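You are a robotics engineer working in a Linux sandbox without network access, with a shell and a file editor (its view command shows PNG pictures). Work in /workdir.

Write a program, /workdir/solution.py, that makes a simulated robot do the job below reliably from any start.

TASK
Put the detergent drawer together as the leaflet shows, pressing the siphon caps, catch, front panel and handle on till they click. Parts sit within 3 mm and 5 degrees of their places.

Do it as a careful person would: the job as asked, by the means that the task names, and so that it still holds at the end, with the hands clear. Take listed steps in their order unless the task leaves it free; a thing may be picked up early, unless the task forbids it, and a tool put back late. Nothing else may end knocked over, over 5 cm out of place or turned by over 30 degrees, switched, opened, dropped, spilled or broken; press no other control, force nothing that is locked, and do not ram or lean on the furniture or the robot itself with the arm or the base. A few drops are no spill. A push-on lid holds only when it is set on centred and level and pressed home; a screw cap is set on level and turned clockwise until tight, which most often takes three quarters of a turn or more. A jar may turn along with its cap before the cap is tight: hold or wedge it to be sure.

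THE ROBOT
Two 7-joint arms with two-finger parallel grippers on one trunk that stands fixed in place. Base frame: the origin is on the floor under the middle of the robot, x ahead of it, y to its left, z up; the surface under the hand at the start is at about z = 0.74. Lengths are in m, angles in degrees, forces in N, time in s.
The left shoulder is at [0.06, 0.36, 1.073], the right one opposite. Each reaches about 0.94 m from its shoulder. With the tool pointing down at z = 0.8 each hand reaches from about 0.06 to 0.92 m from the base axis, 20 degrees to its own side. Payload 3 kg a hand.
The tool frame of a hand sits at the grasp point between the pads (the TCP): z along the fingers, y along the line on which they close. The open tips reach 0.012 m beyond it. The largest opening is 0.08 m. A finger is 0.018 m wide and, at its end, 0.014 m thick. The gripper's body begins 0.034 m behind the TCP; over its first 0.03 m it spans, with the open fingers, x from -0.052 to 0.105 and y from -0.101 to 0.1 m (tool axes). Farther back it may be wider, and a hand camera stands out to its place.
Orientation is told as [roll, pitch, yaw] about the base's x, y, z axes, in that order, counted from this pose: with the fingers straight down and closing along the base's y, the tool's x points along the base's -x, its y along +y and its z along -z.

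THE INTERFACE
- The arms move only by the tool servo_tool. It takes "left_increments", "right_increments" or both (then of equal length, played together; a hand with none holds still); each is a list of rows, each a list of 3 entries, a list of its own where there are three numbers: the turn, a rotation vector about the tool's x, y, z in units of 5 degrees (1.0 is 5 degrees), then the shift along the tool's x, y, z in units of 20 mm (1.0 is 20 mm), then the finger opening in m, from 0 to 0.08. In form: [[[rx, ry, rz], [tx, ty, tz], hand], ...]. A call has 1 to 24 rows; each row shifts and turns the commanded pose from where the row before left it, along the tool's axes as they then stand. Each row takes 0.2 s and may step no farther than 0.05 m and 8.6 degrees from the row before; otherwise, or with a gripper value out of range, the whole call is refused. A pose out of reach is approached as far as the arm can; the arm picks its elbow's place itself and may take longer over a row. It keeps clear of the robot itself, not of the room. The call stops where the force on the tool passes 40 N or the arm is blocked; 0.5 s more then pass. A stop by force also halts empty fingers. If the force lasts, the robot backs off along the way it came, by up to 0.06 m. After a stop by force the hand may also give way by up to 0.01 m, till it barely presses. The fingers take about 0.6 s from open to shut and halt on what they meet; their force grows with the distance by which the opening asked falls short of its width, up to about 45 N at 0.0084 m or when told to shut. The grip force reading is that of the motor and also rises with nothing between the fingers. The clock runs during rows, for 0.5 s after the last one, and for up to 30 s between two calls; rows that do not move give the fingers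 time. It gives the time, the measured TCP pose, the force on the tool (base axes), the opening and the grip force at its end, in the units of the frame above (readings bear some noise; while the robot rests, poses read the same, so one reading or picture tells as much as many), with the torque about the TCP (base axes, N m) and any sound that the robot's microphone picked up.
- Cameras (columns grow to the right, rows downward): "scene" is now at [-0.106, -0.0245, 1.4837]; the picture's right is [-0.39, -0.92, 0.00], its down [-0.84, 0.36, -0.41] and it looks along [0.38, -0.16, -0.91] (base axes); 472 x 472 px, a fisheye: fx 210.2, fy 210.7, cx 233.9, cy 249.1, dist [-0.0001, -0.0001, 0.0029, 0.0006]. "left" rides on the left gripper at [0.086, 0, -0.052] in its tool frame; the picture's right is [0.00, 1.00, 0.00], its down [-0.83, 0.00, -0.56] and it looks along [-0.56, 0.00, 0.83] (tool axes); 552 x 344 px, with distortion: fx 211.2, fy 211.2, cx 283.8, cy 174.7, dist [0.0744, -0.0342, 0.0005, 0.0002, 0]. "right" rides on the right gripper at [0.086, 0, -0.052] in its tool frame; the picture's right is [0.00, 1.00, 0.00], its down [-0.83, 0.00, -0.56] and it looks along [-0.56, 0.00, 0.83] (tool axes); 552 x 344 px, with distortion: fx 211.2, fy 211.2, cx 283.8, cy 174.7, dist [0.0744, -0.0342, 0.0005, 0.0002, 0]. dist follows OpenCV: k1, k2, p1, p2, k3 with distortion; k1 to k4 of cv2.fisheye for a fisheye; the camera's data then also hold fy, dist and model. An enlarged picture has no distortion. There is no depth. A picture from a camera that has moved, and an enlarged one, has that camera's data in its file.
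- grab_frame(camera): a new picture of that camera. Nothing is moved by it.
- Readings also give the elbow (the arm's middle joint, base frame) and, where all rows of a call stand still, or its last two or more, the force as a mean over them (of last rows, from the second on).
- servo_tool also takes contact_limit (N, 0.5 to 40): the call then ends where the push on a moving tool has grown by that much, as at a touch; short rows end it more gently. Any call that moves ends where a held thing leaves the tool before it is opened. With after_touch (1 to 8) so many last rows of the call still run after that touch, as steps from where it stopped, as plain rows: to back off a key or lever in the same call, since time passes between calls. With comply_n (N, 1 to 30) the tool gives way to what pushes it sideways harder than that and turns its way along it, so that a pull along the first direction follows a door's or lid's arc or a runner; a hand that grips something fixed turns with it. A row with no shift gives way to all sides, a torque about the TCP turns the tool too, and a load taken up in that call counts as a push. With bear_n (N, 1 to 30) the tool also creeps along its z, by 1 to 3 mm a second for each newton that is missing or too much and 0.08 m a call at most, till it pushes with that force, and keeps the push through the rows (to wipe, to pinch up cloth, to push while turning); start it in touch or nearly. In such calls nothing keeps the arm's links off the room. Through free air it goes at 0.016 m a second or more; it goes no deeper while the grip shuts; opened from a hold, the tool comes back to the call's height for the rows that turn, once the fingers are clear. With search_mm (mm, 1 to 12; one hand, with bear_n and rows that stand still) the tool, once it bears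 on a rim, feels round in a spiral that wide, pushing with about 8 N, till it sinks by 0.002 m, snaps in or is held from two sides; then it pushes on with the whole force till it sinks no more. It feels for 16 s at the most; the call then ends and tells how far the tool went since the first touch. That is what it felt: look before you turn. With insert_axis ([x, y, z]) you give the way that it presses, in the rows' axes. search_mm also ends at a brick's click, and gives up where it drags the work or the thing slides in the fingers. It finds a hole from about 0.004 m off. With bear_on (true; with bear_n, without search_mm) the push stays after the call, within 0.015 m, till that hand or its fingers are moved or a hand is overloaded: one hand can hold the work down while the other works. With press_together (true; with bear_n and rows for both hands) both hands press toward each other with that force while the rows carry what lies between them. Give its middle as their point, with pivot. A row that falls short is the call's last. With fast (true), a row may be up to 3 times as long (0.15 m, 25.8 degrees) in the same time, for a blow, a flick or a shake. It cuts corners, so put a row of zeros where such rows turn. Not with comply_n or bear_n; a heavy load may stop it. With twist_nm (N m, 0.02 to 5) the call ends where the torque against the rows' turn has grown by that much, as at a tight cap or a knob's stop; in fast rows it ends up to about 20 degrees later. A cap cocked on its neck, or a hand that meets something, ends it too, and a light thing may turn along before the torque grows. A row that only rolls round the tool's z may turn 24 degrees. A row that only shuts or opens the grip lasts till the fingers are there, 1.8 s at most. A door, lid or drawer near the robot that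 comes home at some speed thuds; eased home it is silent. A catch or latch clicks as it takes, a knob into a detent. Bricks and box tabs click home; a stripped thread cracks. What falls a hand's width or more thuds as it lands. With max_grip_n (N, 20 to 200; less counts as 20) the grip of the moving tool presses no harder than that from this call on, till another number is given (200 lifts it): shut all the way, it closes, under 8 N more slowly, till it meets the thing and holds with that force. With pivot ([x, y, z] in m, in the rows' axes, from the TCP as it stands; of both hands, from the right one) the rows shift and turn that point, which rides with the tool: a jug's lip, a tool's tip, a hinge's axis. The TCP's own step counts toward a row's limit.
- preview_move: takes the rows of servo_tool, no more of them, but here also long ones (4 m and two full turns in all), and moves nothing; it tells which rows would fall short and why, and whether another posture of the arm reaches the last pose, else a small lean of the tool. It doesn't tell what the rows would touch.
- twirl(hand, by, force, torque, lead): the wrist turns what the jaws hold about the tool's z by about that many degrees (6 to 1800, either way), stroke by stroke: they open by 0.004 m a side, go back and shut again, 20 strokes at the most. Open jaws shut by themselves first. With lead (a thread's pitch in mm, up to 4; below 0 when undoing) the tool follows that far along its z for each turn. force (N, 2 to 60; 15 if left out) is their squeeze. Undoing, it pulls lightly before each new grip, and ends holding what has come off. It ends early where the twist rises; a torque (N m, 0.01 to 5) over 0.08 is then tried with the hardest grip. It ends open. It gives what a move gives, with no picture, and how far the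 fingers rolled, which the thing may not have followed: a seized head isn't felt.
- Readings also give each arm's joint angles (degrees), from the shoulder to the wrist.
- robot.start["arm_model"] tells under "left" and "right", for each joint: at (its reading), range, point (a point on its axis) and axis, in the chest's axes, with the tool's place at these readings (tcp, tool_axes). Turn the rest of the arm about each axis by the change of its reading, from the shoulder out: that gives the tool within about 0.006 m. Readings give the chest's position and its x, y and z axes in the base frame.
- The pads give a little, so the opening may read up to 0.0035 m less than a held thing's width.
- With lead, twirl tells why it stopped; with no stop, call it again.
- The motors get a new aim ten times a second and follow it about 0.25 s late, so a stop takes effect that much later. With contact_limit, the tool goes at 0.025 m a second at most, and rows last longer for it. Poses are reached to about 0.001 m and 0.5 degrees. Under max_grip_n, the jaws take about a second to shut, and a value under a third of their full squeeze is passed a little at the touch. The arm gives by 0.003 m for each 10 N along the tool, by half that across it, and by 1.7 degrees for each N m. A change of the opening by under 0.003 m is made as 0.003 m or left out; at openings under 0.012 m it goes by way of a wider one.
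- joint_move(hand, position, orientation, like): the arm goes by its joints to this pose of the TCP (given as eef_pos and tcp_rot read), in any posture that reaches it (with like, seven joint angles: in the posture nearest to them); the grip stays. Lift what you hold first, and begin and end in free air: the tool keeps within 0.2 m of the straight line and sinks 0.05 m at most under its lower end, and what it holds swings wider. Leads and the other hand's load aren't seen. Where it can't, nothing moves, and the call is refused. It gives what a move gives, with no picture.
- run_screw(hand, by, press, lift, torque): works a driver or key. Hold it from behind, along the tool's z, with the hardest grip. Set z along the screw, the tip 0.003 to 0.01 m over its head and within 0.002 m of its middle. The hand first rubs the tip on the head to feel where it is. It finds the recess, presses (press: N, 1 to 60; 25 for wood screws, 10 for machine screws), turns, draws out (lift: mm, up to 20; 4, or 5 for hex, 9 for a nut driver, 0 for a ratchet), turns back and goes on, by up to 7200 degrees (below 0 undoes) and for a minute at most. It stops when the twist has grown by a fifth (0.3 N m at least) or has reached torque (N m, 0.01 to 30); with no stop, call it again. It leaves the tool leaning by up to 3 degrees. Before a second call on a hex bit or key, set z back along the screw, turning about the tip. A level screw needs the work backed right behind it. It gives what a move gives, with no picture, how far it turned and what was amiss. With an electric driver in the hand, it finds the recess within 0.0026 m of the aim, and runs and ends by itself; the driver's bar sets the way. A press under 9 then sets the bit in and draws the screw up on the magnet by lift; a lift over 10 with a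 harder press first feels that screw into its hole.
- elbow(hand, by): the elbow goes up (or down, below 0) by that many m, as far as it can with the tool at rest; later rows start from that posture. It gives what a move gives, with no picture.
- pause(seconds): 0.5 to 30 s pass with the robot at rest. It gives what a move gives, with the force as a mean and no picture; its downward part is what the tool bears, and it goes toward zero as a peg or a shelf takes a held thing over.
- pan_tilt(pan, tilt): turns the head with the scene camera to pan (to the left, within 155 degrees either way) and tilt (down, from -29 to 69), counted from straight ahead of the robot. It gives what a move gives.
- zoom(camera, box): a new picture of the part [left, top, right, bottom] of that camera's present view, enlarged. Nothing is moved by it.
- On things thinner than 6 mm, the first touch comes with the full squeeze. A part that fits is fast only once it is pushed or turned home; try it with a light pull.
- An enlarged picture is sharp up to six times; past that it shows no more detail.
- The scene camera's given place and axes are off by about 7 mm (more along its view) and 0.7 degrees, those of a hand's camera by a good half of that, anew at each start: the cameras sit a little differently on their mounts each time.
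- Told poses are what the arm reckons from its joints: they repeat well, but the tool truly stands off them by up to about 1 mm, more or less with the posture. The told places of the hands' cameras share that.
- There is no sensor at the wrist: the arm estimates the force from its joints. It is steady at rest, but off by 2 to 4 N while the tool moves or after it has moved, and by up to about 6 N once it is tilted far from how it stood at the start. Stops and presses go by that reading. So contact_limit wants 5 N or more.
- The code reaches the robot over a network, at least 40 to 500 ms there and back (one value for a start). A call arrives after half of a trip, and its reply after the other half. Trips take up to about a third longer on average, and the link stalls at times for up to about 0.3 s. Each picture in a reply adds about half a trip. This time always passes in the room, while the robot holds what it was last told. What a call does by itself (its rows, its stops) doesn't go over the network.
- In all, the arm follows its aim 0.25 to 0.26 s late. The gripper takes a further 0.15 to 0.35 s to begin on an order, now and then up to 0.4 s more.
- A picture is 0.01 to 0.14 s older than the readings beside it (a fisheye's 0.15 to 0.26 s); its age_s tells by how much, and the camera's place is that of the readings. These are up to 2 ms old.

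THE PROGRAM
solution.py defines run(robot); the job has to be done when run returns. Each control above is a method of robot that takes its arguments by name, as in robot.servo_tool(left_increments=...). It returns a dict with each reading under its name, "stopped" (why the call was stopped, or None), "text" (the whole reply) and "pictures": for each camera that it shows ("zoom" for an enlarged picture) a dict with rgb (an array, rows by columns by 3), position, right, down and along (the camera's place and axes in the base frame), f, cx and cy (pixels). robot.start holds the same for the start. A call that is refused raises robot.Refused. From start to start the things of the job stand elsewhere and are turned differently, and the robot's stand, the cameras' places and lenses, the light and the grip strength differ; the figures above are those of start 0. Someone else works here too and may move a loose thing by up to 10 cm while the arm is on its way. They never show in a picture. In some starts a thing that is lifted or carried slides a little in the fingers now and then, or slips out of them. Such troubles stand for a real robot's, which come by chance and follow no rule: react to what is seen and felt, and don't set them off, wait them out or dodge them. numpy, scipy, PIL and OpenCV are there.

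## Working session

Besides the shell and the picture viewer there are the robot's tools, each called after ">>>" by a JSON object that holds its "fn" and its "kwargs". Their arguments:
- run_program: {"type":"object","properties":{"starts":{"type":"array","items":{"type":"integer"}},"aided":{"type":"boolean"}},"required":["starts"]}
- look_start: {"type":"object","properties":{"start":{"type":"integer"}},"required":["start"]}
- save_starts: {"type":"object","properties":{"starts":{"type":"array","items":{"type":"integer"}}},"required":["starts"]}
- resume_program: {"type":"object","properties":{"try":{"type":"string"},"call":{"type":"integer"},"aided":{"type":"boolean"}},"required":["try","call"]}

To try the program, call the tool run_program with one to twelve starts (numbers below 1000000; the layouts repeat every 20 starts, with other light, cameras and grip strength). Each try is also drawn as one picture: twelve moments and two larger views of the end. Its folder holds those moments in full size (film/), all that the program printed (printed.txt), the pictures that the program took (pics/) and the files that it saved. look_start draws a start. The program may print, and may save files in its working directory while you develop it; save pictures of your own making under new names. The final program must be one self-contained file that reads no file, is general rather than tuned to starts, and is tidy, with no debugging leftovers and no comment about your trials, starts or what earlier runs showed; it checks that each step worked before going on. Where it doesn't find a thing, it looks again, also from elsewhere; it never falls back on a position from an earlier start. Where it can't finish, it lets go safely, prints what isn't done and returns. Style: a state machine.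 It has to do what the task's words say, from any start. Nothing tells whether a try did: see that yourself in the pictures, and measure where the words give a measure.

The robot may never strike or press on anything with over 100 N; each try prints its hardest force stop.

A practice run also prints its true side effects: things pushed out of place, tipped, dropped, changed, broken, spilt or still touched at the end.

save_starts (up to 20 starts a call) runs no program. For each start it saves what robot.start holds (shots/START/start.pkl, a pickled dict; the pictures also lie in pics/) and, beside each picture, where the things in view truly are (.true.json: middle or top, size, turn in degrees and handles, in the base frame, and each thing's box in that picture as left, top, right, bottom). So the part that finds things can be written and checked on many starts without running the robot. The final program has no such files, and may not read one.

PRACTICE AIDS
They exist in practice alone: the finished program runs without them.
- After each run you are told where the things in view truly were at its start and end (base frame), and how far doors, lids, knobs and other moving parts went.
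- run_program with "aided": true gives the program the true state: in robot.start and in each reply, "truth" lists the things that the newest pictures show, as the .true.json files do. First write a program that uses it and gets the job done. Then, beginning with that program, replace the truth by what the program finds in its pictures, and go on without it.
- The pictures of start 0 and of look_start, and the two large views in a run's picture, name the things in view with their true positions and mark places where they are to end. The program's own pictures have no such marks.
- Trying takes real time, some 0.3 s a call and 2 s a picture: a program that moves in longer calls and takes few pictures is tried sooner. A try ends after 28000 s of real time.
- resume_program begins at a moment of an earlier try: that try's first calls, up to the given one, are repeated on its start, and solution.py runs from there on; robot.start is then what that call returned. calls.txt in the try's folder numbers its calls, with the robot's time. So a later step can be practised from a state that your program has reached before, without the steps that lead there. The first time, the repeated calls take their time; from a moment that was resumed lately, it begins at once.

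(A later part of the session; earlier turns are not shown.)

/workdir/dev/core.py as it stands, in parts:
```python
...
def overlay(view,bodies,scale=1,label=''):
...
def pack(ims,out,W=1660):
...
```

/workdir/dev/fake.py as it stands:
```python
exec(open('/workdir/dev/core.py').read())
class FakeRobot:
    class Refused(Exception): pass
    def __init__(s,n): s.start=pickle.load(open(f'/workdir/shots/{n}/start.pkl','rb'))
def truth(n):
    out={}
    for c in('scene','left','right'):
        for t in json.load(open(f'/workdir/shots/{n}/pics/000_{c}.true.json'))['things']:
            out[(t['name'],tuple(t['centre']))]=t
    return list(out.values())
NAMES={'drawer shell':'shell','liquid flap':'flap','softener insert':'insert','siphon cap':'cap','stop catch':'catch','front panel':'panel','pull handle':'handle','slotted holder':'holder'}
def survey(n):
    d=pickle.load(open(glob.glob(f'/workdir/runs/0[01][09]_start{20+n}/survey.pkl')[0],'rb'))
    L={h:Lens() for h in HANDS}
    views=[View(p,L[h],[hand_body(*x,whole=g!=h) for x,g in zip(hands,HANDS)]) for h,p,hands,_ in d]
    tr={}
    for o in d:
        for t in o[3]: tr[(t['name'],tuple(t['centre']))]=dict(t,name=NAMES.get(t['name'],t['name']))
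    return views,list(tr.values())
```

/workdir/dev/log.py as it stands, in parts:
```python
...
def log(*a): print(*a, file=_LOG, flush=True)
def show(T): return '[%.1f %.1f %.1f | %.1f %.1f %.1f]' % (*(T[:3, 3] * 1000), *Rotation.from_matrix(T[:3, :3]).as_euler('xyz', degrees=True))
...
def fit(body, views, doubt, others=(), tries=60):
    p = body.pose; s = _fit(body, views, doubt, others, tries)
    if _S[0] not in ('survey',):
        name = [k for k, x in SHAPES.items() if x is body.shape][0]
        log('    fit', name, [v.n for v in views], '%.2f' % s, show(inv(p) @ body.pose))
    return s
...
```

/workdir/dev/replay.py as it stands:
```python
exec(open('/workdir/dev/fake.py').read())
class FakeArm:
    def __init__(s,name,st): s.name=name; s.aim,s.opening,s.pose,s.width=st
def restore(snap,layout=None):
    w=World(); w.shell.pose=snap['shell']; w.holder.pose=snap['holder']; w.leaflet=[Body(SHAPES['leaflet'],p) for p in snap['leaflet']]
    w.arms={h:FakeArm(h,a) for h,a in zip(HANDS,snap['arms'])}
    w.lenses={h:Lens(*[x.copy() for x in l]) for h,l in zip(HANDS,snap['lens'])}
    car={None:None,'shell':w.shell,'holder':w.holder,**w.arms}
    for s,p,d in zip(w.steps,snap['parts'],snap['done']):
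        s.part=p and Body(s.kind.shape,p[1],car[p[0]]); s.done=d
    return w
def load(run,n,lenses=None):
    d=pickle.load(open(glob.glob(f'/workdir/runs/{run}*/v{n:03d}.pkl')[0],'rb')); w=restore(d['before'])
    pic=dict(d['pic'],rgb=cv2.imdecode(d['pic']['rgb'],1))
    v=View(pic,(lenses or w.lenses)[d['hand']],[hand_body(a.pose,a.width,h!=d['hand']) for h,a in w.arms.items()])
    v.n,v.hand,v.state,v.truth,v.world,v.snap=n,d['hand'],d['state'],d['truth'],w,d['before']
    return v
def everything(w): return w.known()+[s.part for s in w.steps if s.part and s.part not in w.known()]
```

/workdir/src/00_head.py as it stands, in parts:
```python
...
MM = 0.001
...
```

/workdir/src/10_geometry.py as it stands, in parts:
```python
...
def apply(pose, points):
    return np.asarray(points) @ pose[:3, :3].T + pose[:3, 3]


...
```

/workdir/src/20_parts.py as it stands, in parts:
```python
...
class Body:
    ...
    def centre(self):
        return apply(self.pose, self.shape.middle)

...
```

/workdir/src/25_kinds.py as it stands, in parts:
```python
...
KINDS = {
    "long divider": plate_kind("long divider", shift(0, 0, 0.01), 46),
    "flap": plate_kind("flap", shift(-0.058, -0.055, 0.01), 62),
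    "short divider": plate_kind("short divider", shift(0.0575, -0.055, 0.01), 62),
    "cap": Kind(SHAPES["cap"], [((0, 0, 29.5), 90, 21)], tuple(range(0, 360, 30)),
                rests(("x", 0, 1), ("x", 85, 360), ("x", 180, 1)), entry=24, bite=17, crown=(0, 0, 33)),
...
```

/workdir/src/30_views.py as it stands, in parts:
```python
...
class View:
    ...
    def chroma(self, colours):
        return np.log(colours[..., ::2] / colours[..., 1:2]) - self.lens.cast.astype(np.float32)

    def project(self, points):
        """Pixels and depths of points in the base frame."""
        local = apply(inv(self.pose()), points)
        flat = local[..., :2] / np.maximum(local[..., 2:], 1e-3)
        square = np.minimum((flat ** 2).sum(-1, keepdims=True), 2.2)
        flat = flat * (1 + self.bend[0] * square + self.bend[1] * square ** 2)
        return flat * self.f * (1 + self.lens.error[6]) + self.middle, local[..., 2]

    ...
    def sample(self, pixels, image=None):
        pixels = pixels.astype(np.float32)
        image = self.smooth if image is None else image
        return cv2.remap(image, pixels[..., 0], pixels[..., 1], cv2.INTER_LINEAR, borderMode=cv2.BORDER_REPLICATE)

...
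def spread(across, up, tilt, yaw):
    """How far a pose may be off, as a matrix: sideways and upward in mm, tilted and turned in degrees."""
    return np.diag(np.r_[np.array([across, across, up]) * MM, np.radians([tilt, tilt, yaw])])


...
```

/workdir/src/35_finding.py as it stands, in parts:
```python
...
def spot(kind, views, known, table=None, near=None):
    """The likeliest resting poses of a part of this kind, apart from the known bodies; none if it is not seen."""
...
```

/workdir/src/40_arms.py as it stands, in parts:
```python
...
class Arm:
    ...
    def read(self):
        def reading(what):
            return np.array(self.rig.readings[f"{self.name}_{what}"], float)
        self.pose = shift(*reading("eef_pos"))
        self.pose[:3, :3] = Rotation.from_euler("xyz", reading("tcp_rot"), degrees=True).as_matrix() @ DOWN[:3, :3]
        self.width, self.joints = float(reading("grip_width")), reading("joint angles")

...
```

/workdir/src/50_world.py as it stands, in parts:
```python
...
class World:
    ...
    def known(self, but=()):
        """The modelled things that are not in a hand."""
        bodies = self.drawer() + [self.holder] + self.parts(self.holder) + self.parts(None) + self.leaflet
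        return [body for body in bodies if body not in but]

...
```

View /workdir/runs/015_start41/film.png

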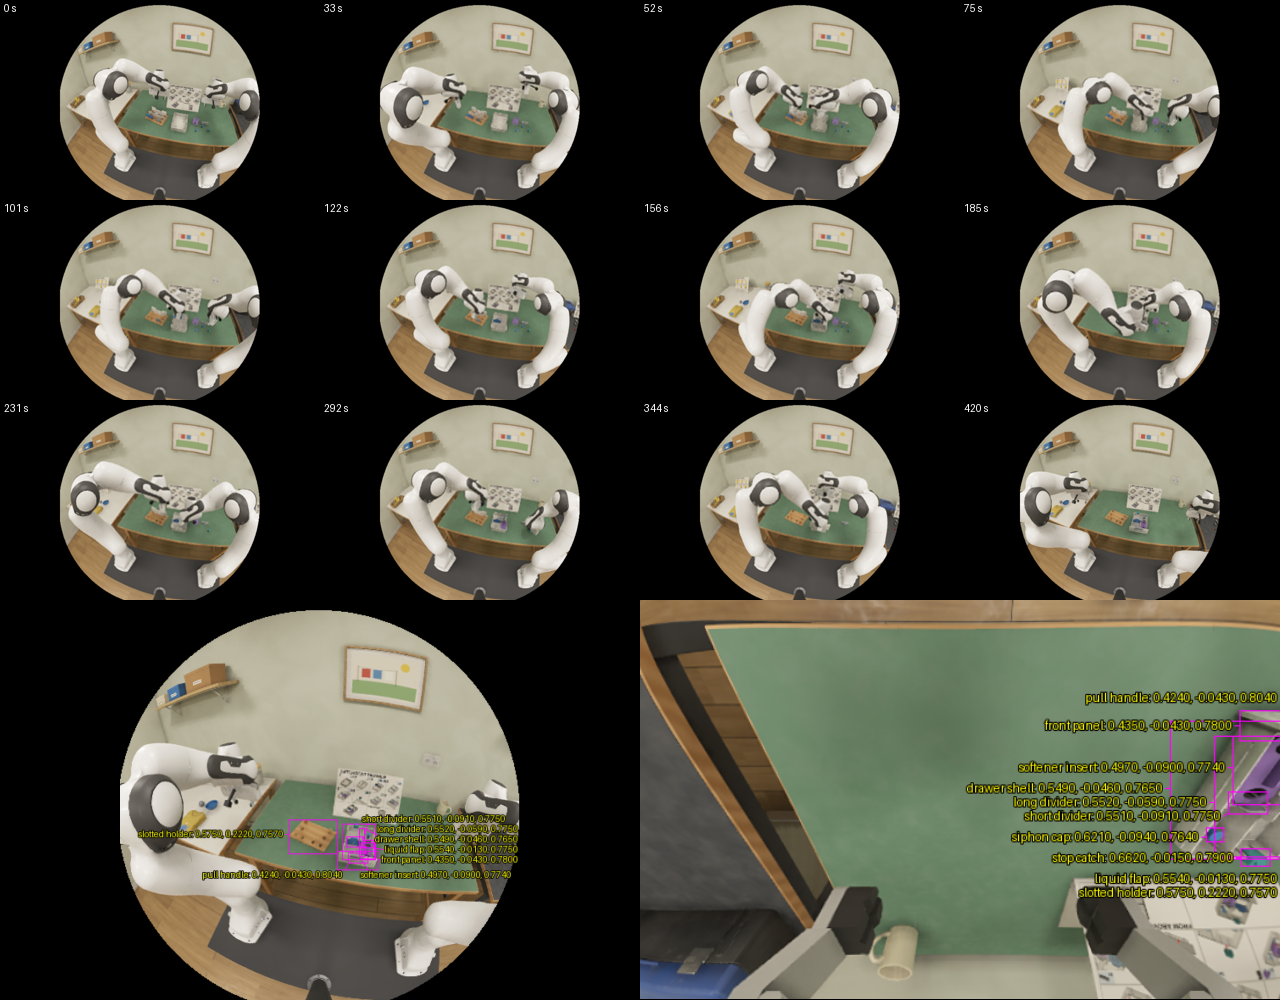

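```bash
cd /workdir; sed -n '/^PLAN panel/,$p' runs/015_start41/log.txt | cut -c1-200; echo ======; sed -n '/^PLAN handle/,$p' runs/015_start42/log.txt | cut -c1-200 | head -50; tail -1 runs/015_start4*/log.txt
```

```text
PLAN panel c166 t316 v43
    move left panel seat pick [628.6 208.3 804.0 | -180.0 -0.2 75.2] cost 0.3
APPROACH panel c166 t316 v43
    fit holder [44] 0.80 [0.3 -0.8 -0.1 | 0.0 0.0 -0.3]
    fit panel [44] 0.77 [0.5 -0.1 0.0 | 0.1 -0.1 0.0]
GRASP panel c168 t320 v44
    c171 l servo {'contact_limit': 8} z63.8 F [ 1.1  1.3 -1.1] w19.1 
LIFT panel c172 t326 v44
CARRY panel c173 t328 v44
ALIGN panel c175 t335 v44
    fit shell [45] 0.63 [-2.0 -1.0 0.2 | -0.0 0.0 -0.2]
    fit shell [47] 0.67 [1.2 0.8 -0.4 | 0.0 0.1 0.1]
    fit panel [46, 47] 0.64 [-0.6 -0.7 -0.0 | 0.3 0.1 0.2]
    fit panel [46, 47] 0.64 [-0.6 -0.7 -0.0 | 0.3 0.1 0.2]
    in hand [0.4 -1.1 -0.8 | -0.1 0.2 -0.1] shell [551.4 -45.3 740.4 | 0.0 0.0 -91.2]
INSERT panel c180 t343 v47
    home 3 [0.2 -0.3 -0.1 | 0.3 -0.0 0.2]
    c184 l servo {'contact_limit': 8} z66.6 F [ 1.4  0.8 -2.6] w6.5 
    c185 l servo {'contact_limit': 8} z64.4 F [ 1.6 -0.1 -2. ] w6.5 
    part at [0.4 -0.7 9.8 | -0.3 -0.0 -0.2]
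LET_GO panel c185 t352 v47
PUSH panel c187 t355 v47
    home 3 [-0.3 -0.2 0.2 | -0.1 -0.1 -0.2]
    c192 l servo {'contact_limit': 8} z69.7 F [ 2.4  1.1 -1.3] w0.0 stopped in row 23 : 
    c193 l servo {'contact_limit': 20} z68.5 F [ 1.3  0.3 -0.4] w0.0 stopped in row 8 :  heard: snap
PLAN handle c194 t367 v47
    move right handle seat pick [593.5 -347.5 765.0 | 180.0 0.0 -90.0] cost 0.2
APPROACH handle c194 t367 v47
    fit handle [48] 0.60 [-4.7 -0.7 0.1 | 0.0 0.0 4.8]
    fit handle [48] 0.39 [-4.8 1.0 -0.1 | 0.0 0.0 -5.0]
    fit handle [48] 0.32 [1.9 0.0 -4.6 | 0.0 -5.0 0.0]
    fit handle [48] 0.25 [0.7 -0.0 3.5 | -0.0 -4.1 -0.0]
GRASP handle c196 t371 v48
    c199 r servo {'contact_limit': 8} z24.9 F [-0.3  0.6  1.9] w41.0 
LIFT handle c200 t378 v48
CARRY handle c201 t380 v48
ALIGN handle c203 t387 v48
    fit shell [49] 0.60 [1.0 1.5 0.4 | 0.0 0.0 0.1]
    fit shell [51] 0.61 [0.2 -0.3 -0.8 | 0.0 0.1 -0.1]
    fit handle [50, 51] 0.55 [0.9 -0.4 0.8 | 0.7 0.2 0.3]
    fit handle [50, 51] 0.59 [0.9 -0.4 0.8 | 0.7 0.2 0.3]
    in hand [0.8 0.8 -1.0 | 0.9 -0.5 0.1] shell [552.8 -46.4 740.6 | 0.0 0.0 -91.2]
INSERT handle c208 t395 v51
    home 3 [0.2 -0.0 0.2 | 0.1 0.0 0.0]
    c212 r servo {'contact_limit': 8} z76.9 F [-0.6  0.6  1.5] w27.7 stopped in row 17 : 
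    part at [-0.6 -0.1 2.3 | 0.2 -0.0 0.0]
PRESS handle c212 t402 v51
    c213 r servo {'contact_limit': 20} z75.7 F [-0.4  1.   1.1] w27.7 stopped in row 8 :  heard: snap
    part at [-0.8 -0.1 1.1 | 0.6 0.3 -0.2]
LET_GO handle c213 t404 v51
CHECK handle c215 t406 v51
    fit shell [52] 0.56 [-0.6 0.4 0.5 | 0.0 0.0 -0.0]
    fit handle [52] 0.52 [-0.4 -0.2 0.4 | 0.0 0.8 0.1]
PLAN None c217 t408 v52
FINISH None c217 t408 v52
END t420 calls 221 views 52 cpu 17 real 524
======
PLAN handle c297 t548 v66
    move right handle seat pick [669.5 -280.0 765.0 | 180.0 0.0 120.0] cost 0.2
APPROACH handle c297 t548 v66
    fit handle [67] 0.25 [-1.3 2.1 -0.0 | 0.0 0.0 1.3]
    fit handle [67] 0.14 [6.2 -0.0 -2.0 | 0.0 -13.3 0.0]
    fit handle [67] 0.08 [-1.4 -1.7 0.0 | 0.0 -0.0 11.4]
    fit handle [67] 0.14 [-3.9 -0.0 0.6 | -0.0 -3.6 0.0]
SURVEY handle c299 t552 v67
    settle [0.34 0.44 0.35 0.34] wobble [0.39 0.31 0.37 0.28]
    lens [array([-2.53,  4.63, -5.04,  0.01,  0.17, -0.03]), array([ 3.95,  2.2 , -6.4 ,  0.22, -0.32,  0.03])] shell [561.9 32.2 740.0 | 0.0 -0.0 81.8] [[499, 87], [623, 69], [622, 69], [450, 13], [6
PLAN handle c307 t568 v71
    move right handle seat pick [669.5 -280.0 765.0 | 180.0 0.0 120.0] cost 0.2
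APPROACH handle c307 t568 v71
    fit handle [72] 0.18 [-1.4 1.2 -0.0 | 0.0 0.0 -0.2]
    fit handle [72] 0.12 [-2.5 0.0 -1.8 | 0.0 -10.7 -0.0]
    fit handle [72] 0.09 [-4.0 -2.4 -0.0 | 0.0 -0.0 8.9]
    fit handle [72] 0.11 [-0.1 0.1 0.0 | -0.0 0.0 1.6]
SURVEY handle c309 t578 v72
    settle [0.34 0.44 0.35 0.35] wobble [0.39 0.24 0.39 0.32]
    lens [array([-2.53,  4.63, -5.04,  0.01,  0.17, -0.03]), array([ 3.95,  2.2 , -6.4 ,  0.22, -0.32,  0.03])] shell [561.9 32.3 740.0 | -0.0 -0.0 81.7] [[499, 87], [623, 69], [622, 69], [450, 13], [
PLAN handle c317 t592 v76
    move right handle seat pick [669.5 -280.0 765.0 | 180.0 0.0 120.0] cost 0.2
APPROACH handle c317 t592 v76
    fit handle [77] 0.21 [-0.5 1.1 -0.0 | 0.0 -0.0 0.9]
    fit handle [77] 0.12 [6.9 -0.0 -0.6 | -0.0 -12.3 -0.0]
    fit handle [77] 0.03 [0.6 0.7 -0.0 | -0.0 -0.0 -4.0]
    fit handle [77] 0.09 [-4.0 -2.3 -0.0 | 0.0 -0.0 9.5]
SURVEY handle c319 t602 v77
    settle [0.35 0.43 0.35 0.35] wobble [0.4  0.22 0.47 0.2 ]
    lens [array([-2.53,  4.63, -5.04,  0.01,  0.17, -0.03]), array([ 3.95,  2.2 , -6.4 ,  0.22, -0.32,  0.03])] shell [562.0 32.2 740.0 | 0.0 -0.0 81.7] [[499, 87], [623, 69], [622, 69], [450, 13], [6
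PLAN handle c327 t617 v81
    move right handle seat pick [669.5 -280.0 765.0 | 180.0 0.0 120.0] cost 0.2
APPROACH handle c327 t617 v81
    fit handle [82] 0.17 [-1.2 0.7 -0.0 | 0.0 0.0 -0.4]
    fit handle [82] 0.14 [-0.3 -1.1 -0.0 | -0.0 0.0 4.1]
    fit handle [82] 0.14 [-2.6 0.0 -1.7 | 0.0 -9.4 -0.0]
    fit handle [82] 0.09 [0.9 0.4 0.0 | -0.0 0.0 14.6]
SURVEY handle c329 t626 v82
    settle [0.35 0.43 0.35 0.35] wobble [0.36 0.25 0.36 0.26]
    lens [array([-2.53,  4.63, -5.04,  0.01,  0.17, -0.03]), array([ 3.95,  2.2 , -6.4 ,  0.22, -0.32,  0.03])] shell [561.8 32.3 740.0 | -0.0 -0.0 81.7] [[499, 87], [623, 69], [622, 69], [449, 13], [
PLAN handle c337 t641 v86
    move right handle seat pick [669.5 -280.0 765.0 | 180.0 0.0 120.0] cost 0.2
APPROACH handle c337 t641 v86
    fit handle [87] 0.22 [-2.5 2.2 -0.0 | 0.0 -0.0 -0.4]
    fit handle [87] 0.14 [6.6 -0.0 -1.5 | -0.0 -13.5 0.0]
    fit handle [87] 0.10 [-4.2 -2.3 -0.0 | 0.0 -0.0 11.4]
    fit handle [87] 0.14 [-1.0 -1.8 -0.0 | -0.0 0.0 5.1]
SURVEY handle c339 t651 v87
    settle [0.35 0.44 0.35 0.35] wobble [0.38 0.26 0.39 0.31]
    lens [array([-2.53,  4.63, -5.04,  0.01,  0.17, -0.03]), array([ 3.95,  2.2 , -6.4 ,  0.22, -0.32,  0.03])] shell [562.0 32.2 740.0 | 0.0 -0.0 81.8] [[499, 87], [623, 69], [622, 69], [450, 13], [6tail: option used in invalid context -- 1
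```

```bash
cd /workdir; cat > /tmp/a.py <<'E'
exec(open('/workdir/dev/replay.py').read())
v=load('015_start42',67); w=v.world
print([ (t['name'],t.get('middle'),t.get('turned', t.get('turn'))) for t in v.truth if 'handle' in t['name']])
p=w.steps[-1].part; print(show(p.pose))
v2=load('015_start41',48)
pack([cv2.resize(v.rgb,None,fx=1.5,fy=1.5),overlay(v,everything(w),1.5),cv2.resize(v2.rgb,None,fx=1.5,fy=1.5),overlay(v2,everything(v2.world),1.5)],'/tmp/o.png')
E
python3 /tmp/a.py; for r in 41 42 43 46; do tail -n1 runs/015_start$r/log.txt; grep -c SURVEY runs/015_start$r/log.txt; done
```

```text
[('pull handle', None, None)]
[669.5 -280.0 740.0 | 0.00 0.00 -60.00]
END t420 calls 221 views 52 cpu 17 real 524
1
END t905 calls 449 views 136 cpu 99 real 1053
16
END t538 calls 301 views 67 cpu 22 real 679
1
END t586 calls 301 views 69 cpu 25 real 721
2
```

View /tmp/o.png

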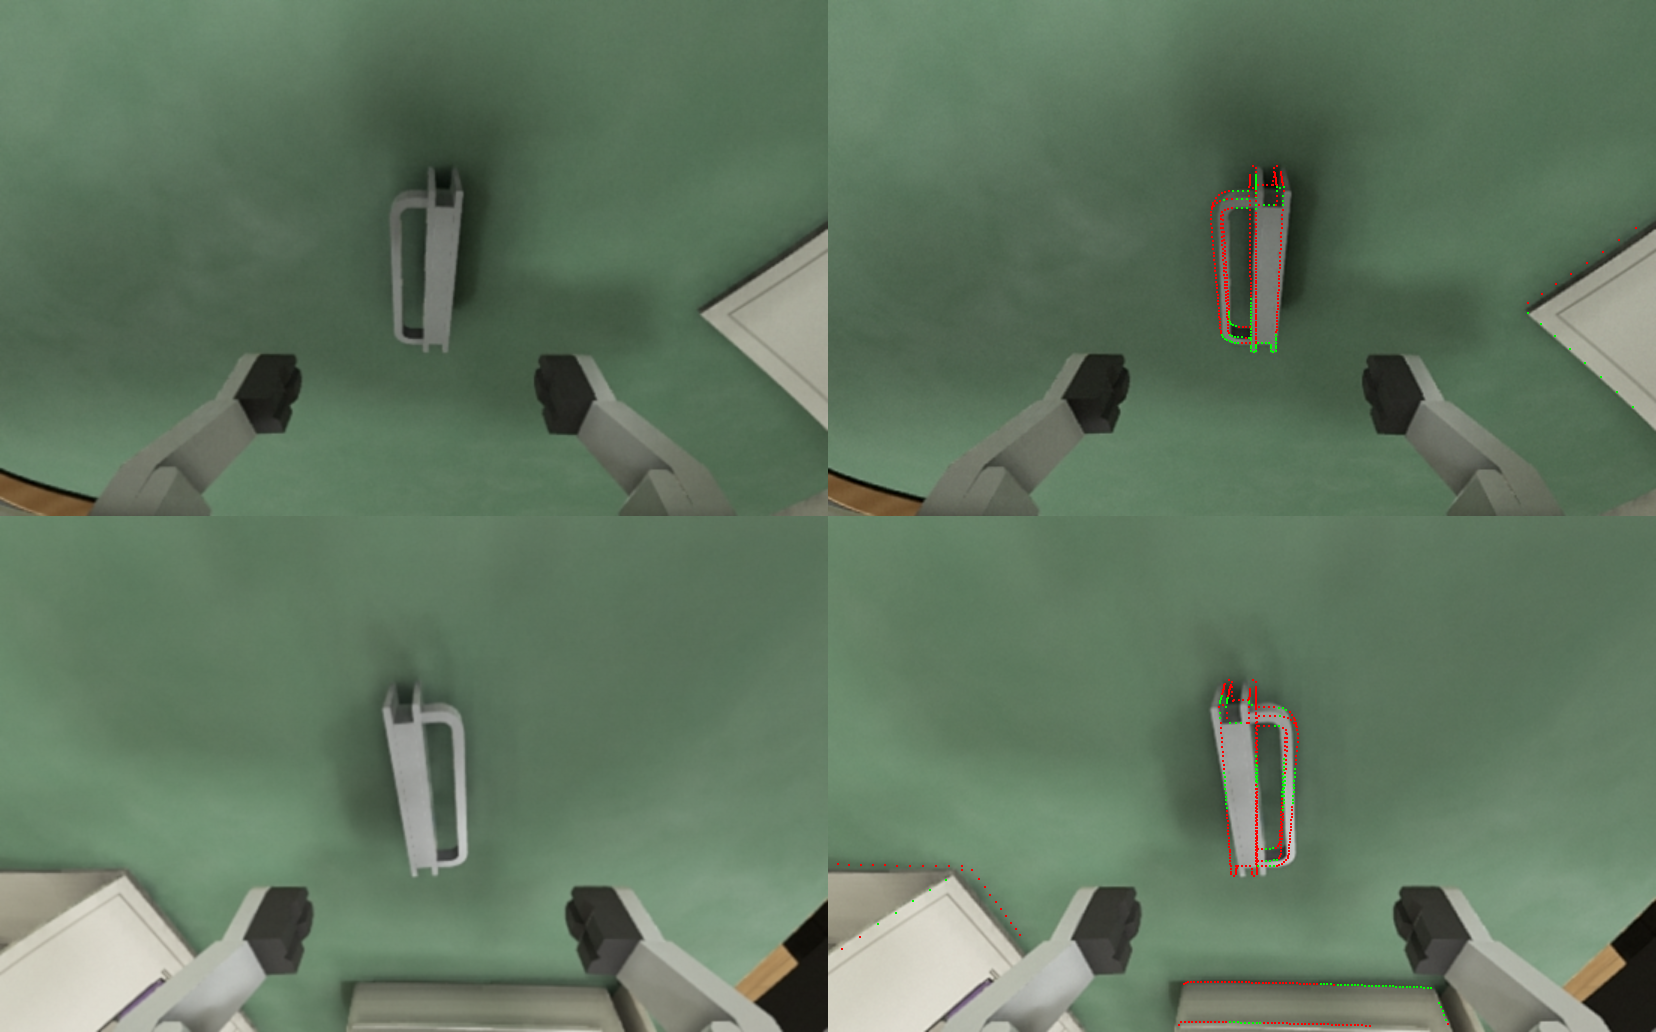

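```bash
cd /workdir && cat > /tmp/a.py <<'E'
exec(open('/workdir/dev/replay.py').read())
for run,n in (('015_start42',67),('015_start41',48)):
    v=load(run,n); w=v.world
    print([t for t in v.truth if 'handle' in str(t)])
    p=w.steps[-1].part
    px,_=v.project(apply(p.pose,np.array([(x,8,28) for x in (-20,0,20)]+[(0,60,0),(0,-60,0)])*MM))
    c=v.sample(px[None])[0]; print(c,v.chroma(c),v.lens.cast)
    print(fit(p,[v],spread(3,.2,.1,8)),show(p.pose))
E
python3 /tmp/a.py
```

```text
[{'name': 'pull handle', 'centre': [0.672, -0.28, 0.754], 'size': [0.092, 0.029, 0.028], 'yaw': -62.0, 'tilt': 0, 'foot_top_z': [0.74, 0.768]}]
[[129.28 132.37 126.54]
 [128.23 132.11 125.71]
 [126.89 130.54 124.19]
 [ 86.49 111.62  88.48]
 [ 89.21 109.43  90.45]] [[-0.02  0.02]
 [-0.03  0.02]
 [-0.02  0.02]
 [-0.25 -0.17]
 [-0.2  -0.12]] [-0.   -0.07]
0.6649598879153428 [671.4 -279.9 740.0 | -0.02 -0.03 -61.77]
[{'name': 'pull handle', 'centre': [0.593, -0.348, 0.754], 'size': [0.092, 0.029, 0.028], 'yaw': -85.0, 'tilt': 0, 'foot_top_z': [0.74, 0.768]}]
[[173.77 175.33 172.73]
 [167.53 169.44 166.95]
 [167.94 170.19 167.06]
 [105.1  132.61 106.34]
 [ 99.69 122.82  99.65]] [[-0.03  0.04]
 [-0.03  0.04]
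 [-0.03  0.03]
 [-0.25 -0.17]
 [-0.23 -0.16]] [ 0.02 -0.05]
0.6250390912933412 [592.7 -346.8 740.0 | 0.03 0.02 -85.22]
```

```bash
cd /workdir && cat > /tmp/a.py <<'E'
exec(open('/workdir/dev/replay.py').read())
for run,n in (('015_start42',67),('015_start41',48)):
    v=load(run,n); w=v.world
    p=w.steps[-1].part
    f=spot(KINDS['handle'],[v],w.known(but=[p]),None,p.centre())
    for a,b,c in f[:10]: print(round(a),round(b,2),show(c.pose))
    print()
E
python3 /tmp/a.py
```

```text
608 0.47 [859.6 -211.5 768.0 | 180.00 0.00 135.00]
591 0.5 [864.6 -221.6 768.0 | 180.00 0.00 150.00]
568 0.42 [857.1 -201.5 768.0 | -180.00 0.00 120.00]
562 0.47 [857.6 -228.7 754.5 | -90.00 0.00 -30.00]
560 0.57 [864.6 -206.5 768.0 | 180.00 0.00 -30.00]
555 0.56 [871.6 -199.4 754.5 | -90.00 0.00 150.00]
553 0.51 [854.6 -219.1 740.0 | 0.00 0.00 -30.00]
546 0.57 [862.1 -221.6 740.0 | 0.00 0.00 -15.00]
542 0.43 [862.1 -209.0 740.0 | 0.00 0.00 150.00]
531 0.39 [849.6 -194.0 768.0 | -180.00 0.00 105.00]

253 0.36 [593.5 -352.2 740.0 | 0.00 0.00 -90.00]
208 0.32 [591.0 -337.1 768.0 | 180.00 0.00 90.00]
147 0.19 [579.5 -337.1 754.5 | -90.00 0.00 -90.00]
140 0.18 [607.5 -337.1 754.5 | -90.00 0.00 90.00]
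135 0.17 [591.0 -344.6 768.0 | -180.00 0.00 105.00]
115 0.13 [593.5 -352.2 740.0 | 0.00 0.00 -75.00]
111 0.13 [577.5 -343.2 754.5 | -90.00 0.00 -75.00]
107 0.13 [609.5 -333.5 754.5 | -90.00 0.00 105.00]
60 0.09 [591.0 -354.7 740.0 | 0.00 0.00 90.00]
52 0.08 [611.1 -344.6 768.0 | 180.00 0.00 -90.00]
```

```bash
cd /workdir && ls runs/015_start46 | grep -v -E '^(v[0-9]+|s[0-9]+_.*)\.pkl'; ls runs/015_start46/pics | head -5; ls runs/015_start46/film | head -20; du -sh runs; df -h /workdir | tail -1; cat > dev/summ.py <<'E'
"""usage: summ.py RUNPREFIX  -> one compact block per run"""
import sys,glob,re
AB=dict(SURVEY='SURVEY',PLAN='p',APPROACH='a',GRASP='g',SLIDE='SLIDE',LIFT='l',CARRY='c',SET_DOWN='D',ALIGN='A',INSERT='I',PRESS='P',LET_GO='o',PUSH='U',CHECK='k',DROPPED='DROPPED',FINISH='FIN',GIVE_UP='GIVEUP')
for d in sorted(glob.glob('/workdir/runs/'+sys.argv[1]+'*')):
    L=open(d+'/log.txt').read().split('\n'); out=[]; cur=None; notes=[]
    for l in L:
        m=re.match(r'([A-Z_]+) (.*?) c(\d+) t(\d+) v(\d+)',l)
        if m:
            if m[2]!=cur: cur=m[2]; out.append(' | %s c%s:'%(cur.split()[0],m[3]))
            a=AB.get(m[1],m[1]); out.append(a if len(a)==1 else ' %s(c%s) '%(a,m[3]))
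        elif l.startswith('    move'): out.append('<%s>'%l.split()[1][0].upper())
        elif 'heard: snap' in l: out.append('*')
        elif 'heard' in l: out.append('[%s]'%l.split('heard:')[1].strip())
        elif 'FELL' in l: out.append('[short]')
        elif 'joint' in l: out.append('[J]')
        elif l.startswith('    !'): out.append('[%s]'%l[5:].strip())
        elif l.startswith('END') or 'Error' in l: notes.append(l)
    s=''.join(out); s=re.sub(r'p<(.)>aglcAI(P\*)?ok',r'\1ok',s)
    print(d.split('/')[-1],*notes,'\n  ',s[:1500])
E
python3 dev/summ.py 015
```

```text
calls.txt
film
film.png
log.txt
pics
printed.txt
solution.py
000_left.json
000_left.png
000_right.json
000_right.png
000_scene.json
00_0s.png
01_31s.png
02_62s.png
03_95s.png
04_120s.png
05_151s.png
06_189s.png
07_235s.png
08_294s.png
09_388s.png
10_487s.png
11_586s.png
523M	runs
/dev/vda        252G  2.0G   80G   3% /
015_start41 END t420 calls 221 views 52 cpu 17 real 524 
    | long c0: SURVEY(c0) Lok | flap c40:Lok | short c60:Lok | cap c83:RokRok | insert c128:Rok | catch c148:Rok | panel c166:p<L>aglcAIoU* | handle c194:Rok | None c217:p FIN(c217) 
015_start42 END t905 calls 449 views 136 cpu 99 real 1053 
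    | long c0: SURVEY(c0) Lok | flap c39:Lok | short c61:Lok | cap c87:p<R>aglcDp<R>aglcDp<R>aRokRok | insert c159:Lok | catch c180:p<R>aglc[thud] DROPPED(c188)  SURVEY(c188) p<L>ag SLIDE(c202) p<R>aglcDp<R>aglcDRok | panel c261:p<L>aglcAIcAIoU* | handle c297:p<R>a SURVEY(c299) p<R>a SURVEY(c309) p<R>a SURVEY(c319) p<R>a SURVEY(c329) p<R>a SURVEY(c339) p<R>a SURVEY(c349) p<R>a SURVEY(c359) p<R>a SURVEY(c370) p<R>a SURVEY(c381) p<R>a SURVEY(c392) p<R>a SURVEY(c403) p<R>a SURVEY(c415) p<R>a SURVEY(c427) p<R>a SURVEY(c439)  GIVEUP(c447) 
015_start43 END t538 calls 301 views 67 cpu 22 real 679 
    | long c0: SURVEY(c0) Lok | flap c41:Lok | short c61:Rok | cap c83:p<R>aglcDp<R>aglcDRokp<R>ap<R>ag SLIDE(c138) p<R>aglcDp<R>aglcDp<R>aRok | insert c194:Rok | catch c213:p<R>aglcAIP*[short]o[short]k | panel c234:p<L>aglcAIcAIoU* | handle c271:Rok | None c297:p FIN(c297) 
015_start46 END t586 calls 301 views 69 cpu 25 real 721 
    | long c0: SURVEY(c0) Lok | flap c45:Lok | short c63:Rok | cap c85:p<R>aglcDp<R>aglc DROPPED(c105)  SURVEY(c105) [J]p<R>aglcDp<R>aglcDp<R>aRokRok | insert c191:p<R>aglcAIcAIok | catch c219:p<R>aglcDRok | panel c252:p<L>aglcAIoU* | handle c277:Rok | None c298:p FIN(c298) 
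```

```bash
cd /workdir && awk '/^PLAN catch c180/,/^PLAN panel/' runs/015_start42/log.txt | cut -c1-190 | head -42; echo =====; awk '/^PLAN cap c85/,/^SURVEY cap c105/' runs/015_start46/log.txt | cut -c1-190; echo ====; awk '/^ALIGN catch/,/^PLAN panel/' runs/015_start43/log.txt | cut -c1-220
```

```text
PLAN catch c180 t332 v43
    move right catch [550.0 -181.4 740.7 | 5.0 0.0 180.0] pick [564.0 -276.2 757.4 | -180.0 30.0 -90.0] cost 6.9
APPROACH catch c180 t332 v43
    fit catch [44] 0.68 [1.3 -0.1 0.6 | 0.0 -3.6 0.0]
    fit catch [44] 0.59 [0.4 -0.1 -0.9 | 0.0 -3.7 0.0]
    fit catch [44] 0.47 [1.3 -0.0 0.4 | -0.0 -3.9 0.0]
    fit catch [44] 0.45 [0.5 -0.0 0.2 | 0.0 -3.9 -0.0]
GRASP catch c182 t335 v44
    c185 r servo {'contact_limit': 8} z17.7 F [-1.8  0.9 -0.9] w39.6 
LIFT catch c186 t341 v44
CARRY catch c187 t343 v44
    c188 r servo {} z161.3 F [-2.8  0.8 -2. ] w0.0 stopped in row 24 : the held thing left the tool; the commanded pose is now the measured one heard: thud
DROPPED catch c188 t348 v44
SURVEY catch c188 t348 v44
    settle [0.32 0.43 0.35 0.33] wobble [0.41 0.23 0.27 0.29]
    lens [array([-2.53,  4.63, -5.04,  0.01,  0.17, -0.03]), array([ 3.95,  2.2 , -6.4 ,  0.22, -0.32,  0.03])] shell [620.8 12.6 740.0 | -0.0 -0.0 82.2] [[558, 67], [681, 50], [681, 50], [7
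PLAN catch c196 t363 v48
    move left None [560.8 32.6 740.0 | -0.0 -0.0 82.2] pick [689.4 -76.1 788.5 | -180.0 -0.0 -7.8] cost 0.0
APPROACH catch c196 t363 v48
    fit shell [49] 0.50 [-0.6 0.5 -0.3 | -0.1 0.0 0.1]
GRASP catch c199 t374 v49
    c201 l servo {'contact_limit': 8} z48.0 F [0.  0.8 1. ] w14.6 
SLIDE catch c202 t380 v49
    fit shell [50] 0.52 [-1.6 0.4 -0.1 | -0.0 0.0 0.1]
PLAN catch c206 t385 v50
    move right catch [524.0 -105.0 748.0 | 90.0 -0.0 -15.0] pick [758.6 -41.4 755.4 | 180.0 -7.5 -135.0] cost 2.6
APPROACH catch c206 t385 v50
    fit catch [51] 0.68 [-1.0 -0.0 -0.1 | -0.0 2.6 0.0]
    fit catch [51] 0.40 [-0.2 0.0 0.8 | -0.0 2.4 -0.0]
    fit catch [51] 0.53 [-0.2 -0.0 -0.3 | 0.0 2.6 -0.0]
    fit catch [51] 0.40 [-1.9 0.0 0.8 | 0.0 2.5 0.0]
GRASP catch c210 t396 v51
    home 3 [0.4 0.5 0.6 | 0.1 -0.1 0.1]
    c214 r servo {'contact_limit': 8} z15.4 F [ 0.2 -0.5  0. ] w39.8 
LIFT catch c215 t403 v51
CARRY catch c216 t404 v51
SET_DOWN catch c217 t408 v51
    fit catch [52] 0.48 [-0.4 -1.2 0.0 | -1.2 -0.0 -0.1]
    fit catch [52] 0.58 [-0.1 -4.2 -4.7 | 0.8 -0.1 -0.1]
    home 3 [-0.6 0.2 -0.7 | 0.2 0.2 -0.4]
    c222 r servo {'contact_limit': 6} z18.8 F [ 2.6 -0.6 -1. ] w27.6 
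PLAN catch c224 t416 v52
=====
PLAN cap c85 t175 v23
    move right insert [640.0 -330.0 740.0 | 0.0 0.0 15.0] pick [612.0 -319.5 801.0 | 180.0 0.0 -75.0] cost -0.2
APPROACH cap c85 t175 v23
    fit insert [24] 0.63 [0.8 5.8 0.3 | 0.0 -0.0 7.2]
    fit insert [24] 0.19 [-0.1 -3.4 -2.8 | -7.0 0.0 0.2]
    fit insert [24] 0.22 [-0.2 1.7 -6.0 | 7.5 0.0 -0.2]
    fit insert [24] 0.11 [-0.1 -4.1 -5.6 | -7.8 0.0 0.2]
GRASP cap c87 t178 v24
    c90 r servo {'contact_limit': 8} z61.6 F [ 0.9 -1.   0.5] w15.7 
LIFT cap c91 t185 v24
CARRY cap c92 t187 v24
SET_DOWN cap c93 t189 v24
    fit insert [25] 0.69 [-0.6 -0.1 -1.0 | 0.2 0.2 0.0]
    fit insert [25] 0.69 [-0.6 -0.0 -1.0 | 0.3 0.2 0.0]
    c96 r servo {'contact_limit': 6} z63.9 F [-1.5  0.6  2.6] w3.2 
PLAN cap c98 t197 v25
    move right cap [554.3 -554.1 748.0 | 85.0 0.0 -15.0] pick [525.7 -289.3 755.1 | 180.0 -5.0 -105.0] cost -0.2
APPROACH cap c98 t197 v25
    fit cap [26] 0.63 [1.3 -0.1 0.6 | 0.0 -5.4 -0.5]
    fit cap [26] 0.34 [0.5 -0.9 -0.0 | 0.0 -0.0 -0.4]
    fit cap [26] 0.25 [-1.3 0.1 -1.1 | 0.0 4.5 0.4]
    fit cap [26] 0.20 [-3.0 -1.1 -0.0 | 0.0 0.0 0.1]
GRASP cap c100 t200 v26
    c102 r servo {'contact_limit': 8} z15.6 F [-0.1 -0.8  0.1] w33.5 
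LIFT cap c103 t206 v26
CARRY cap c104 t208 v26
    c105 r servo {} z64.0 F [-1.1 -0.2 -1.6] w0.0 stopped in row 1 : the held thing left the tool; the commanded pose is now the measured one
DROPPED cap c105 t209 v26
SURVEY cap c105 t209 v26
====
ALIGN catch c221 t395 v51
    fit shell [52] 0.60 [0.9 -0.3 0.1 | -0.0 0.0 0.2]
    fit shell [54] 0.44 [-1.7 0.3 -0.8 | 0.0 0.1 -0.1]
    fit catch [53, 54] 0.50 [0.4 0.7 0.8 | 0.2 -0.3 -0.1]
    fit catch [53, 54] 0.50 [0.4 0.7 0.9 | 0.1 -0.4 -0.1]
    in hand [-1.1 0.6 -0.3 | -0.1 -0.7 0.2] shell [544.4 -80.7 739.7 | 0.0 -0.0 -89.8]
INSERT catch c226 t400 v54
    home 1 [0.4 0.1 0.1 | 0.2 0.0 0.1]
    c228 r servo {'contact_limit': 8} z62.7 F [1.4 0.2 2.1] w15.4 stopped in row 19 : 
    part at [-0.3 -0.7 3.3 | -0.2 0.0 -0.1]
PRESS catch c228 t405 v54
    c229 r servo {'contact_limit': 20} z62.7 F [1.3 1.9 4.2] w15.4 stopped in row 9 : 
    c230 r servo {'contact_limit': 31} z61.2 F [-7.  -2.3 31. ] w15.4  heard: snap
    FELL SHORT right [653.4 -46.4 786.6 | -179.9 -0.7 -89.6] [655.5 -46.1 801.2 | -179.4 -0.3 -89.7] [ 19.6  43.2   9.1  97.3 -10.6  40.  -55.9]
    part at [0.5 -2.3 1.8 | -0.5 -0.4 -0.1]
LET_GO catch c230 t410 v54
    FELL SHORT right [655.5 -46.1 861.2 | -179.4 -0.3 -89.7] [654.0 -47.3 844.8 | -179.8 -0.4 -89.8] [ 18.7  38.2  10.3  98.4  -9.8  44.2 -56.4]
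CHECK catch c232 t414 v54
    fit shell [55] 0.63 [0.2 3.1 0.1 | -0.0 0.0 0.0]
    fit catch [55] 0.49 [0.4 -0.1 -0.0 | 0.1 0.0 -0.1]
PLAN panel c234 t415 v55
```

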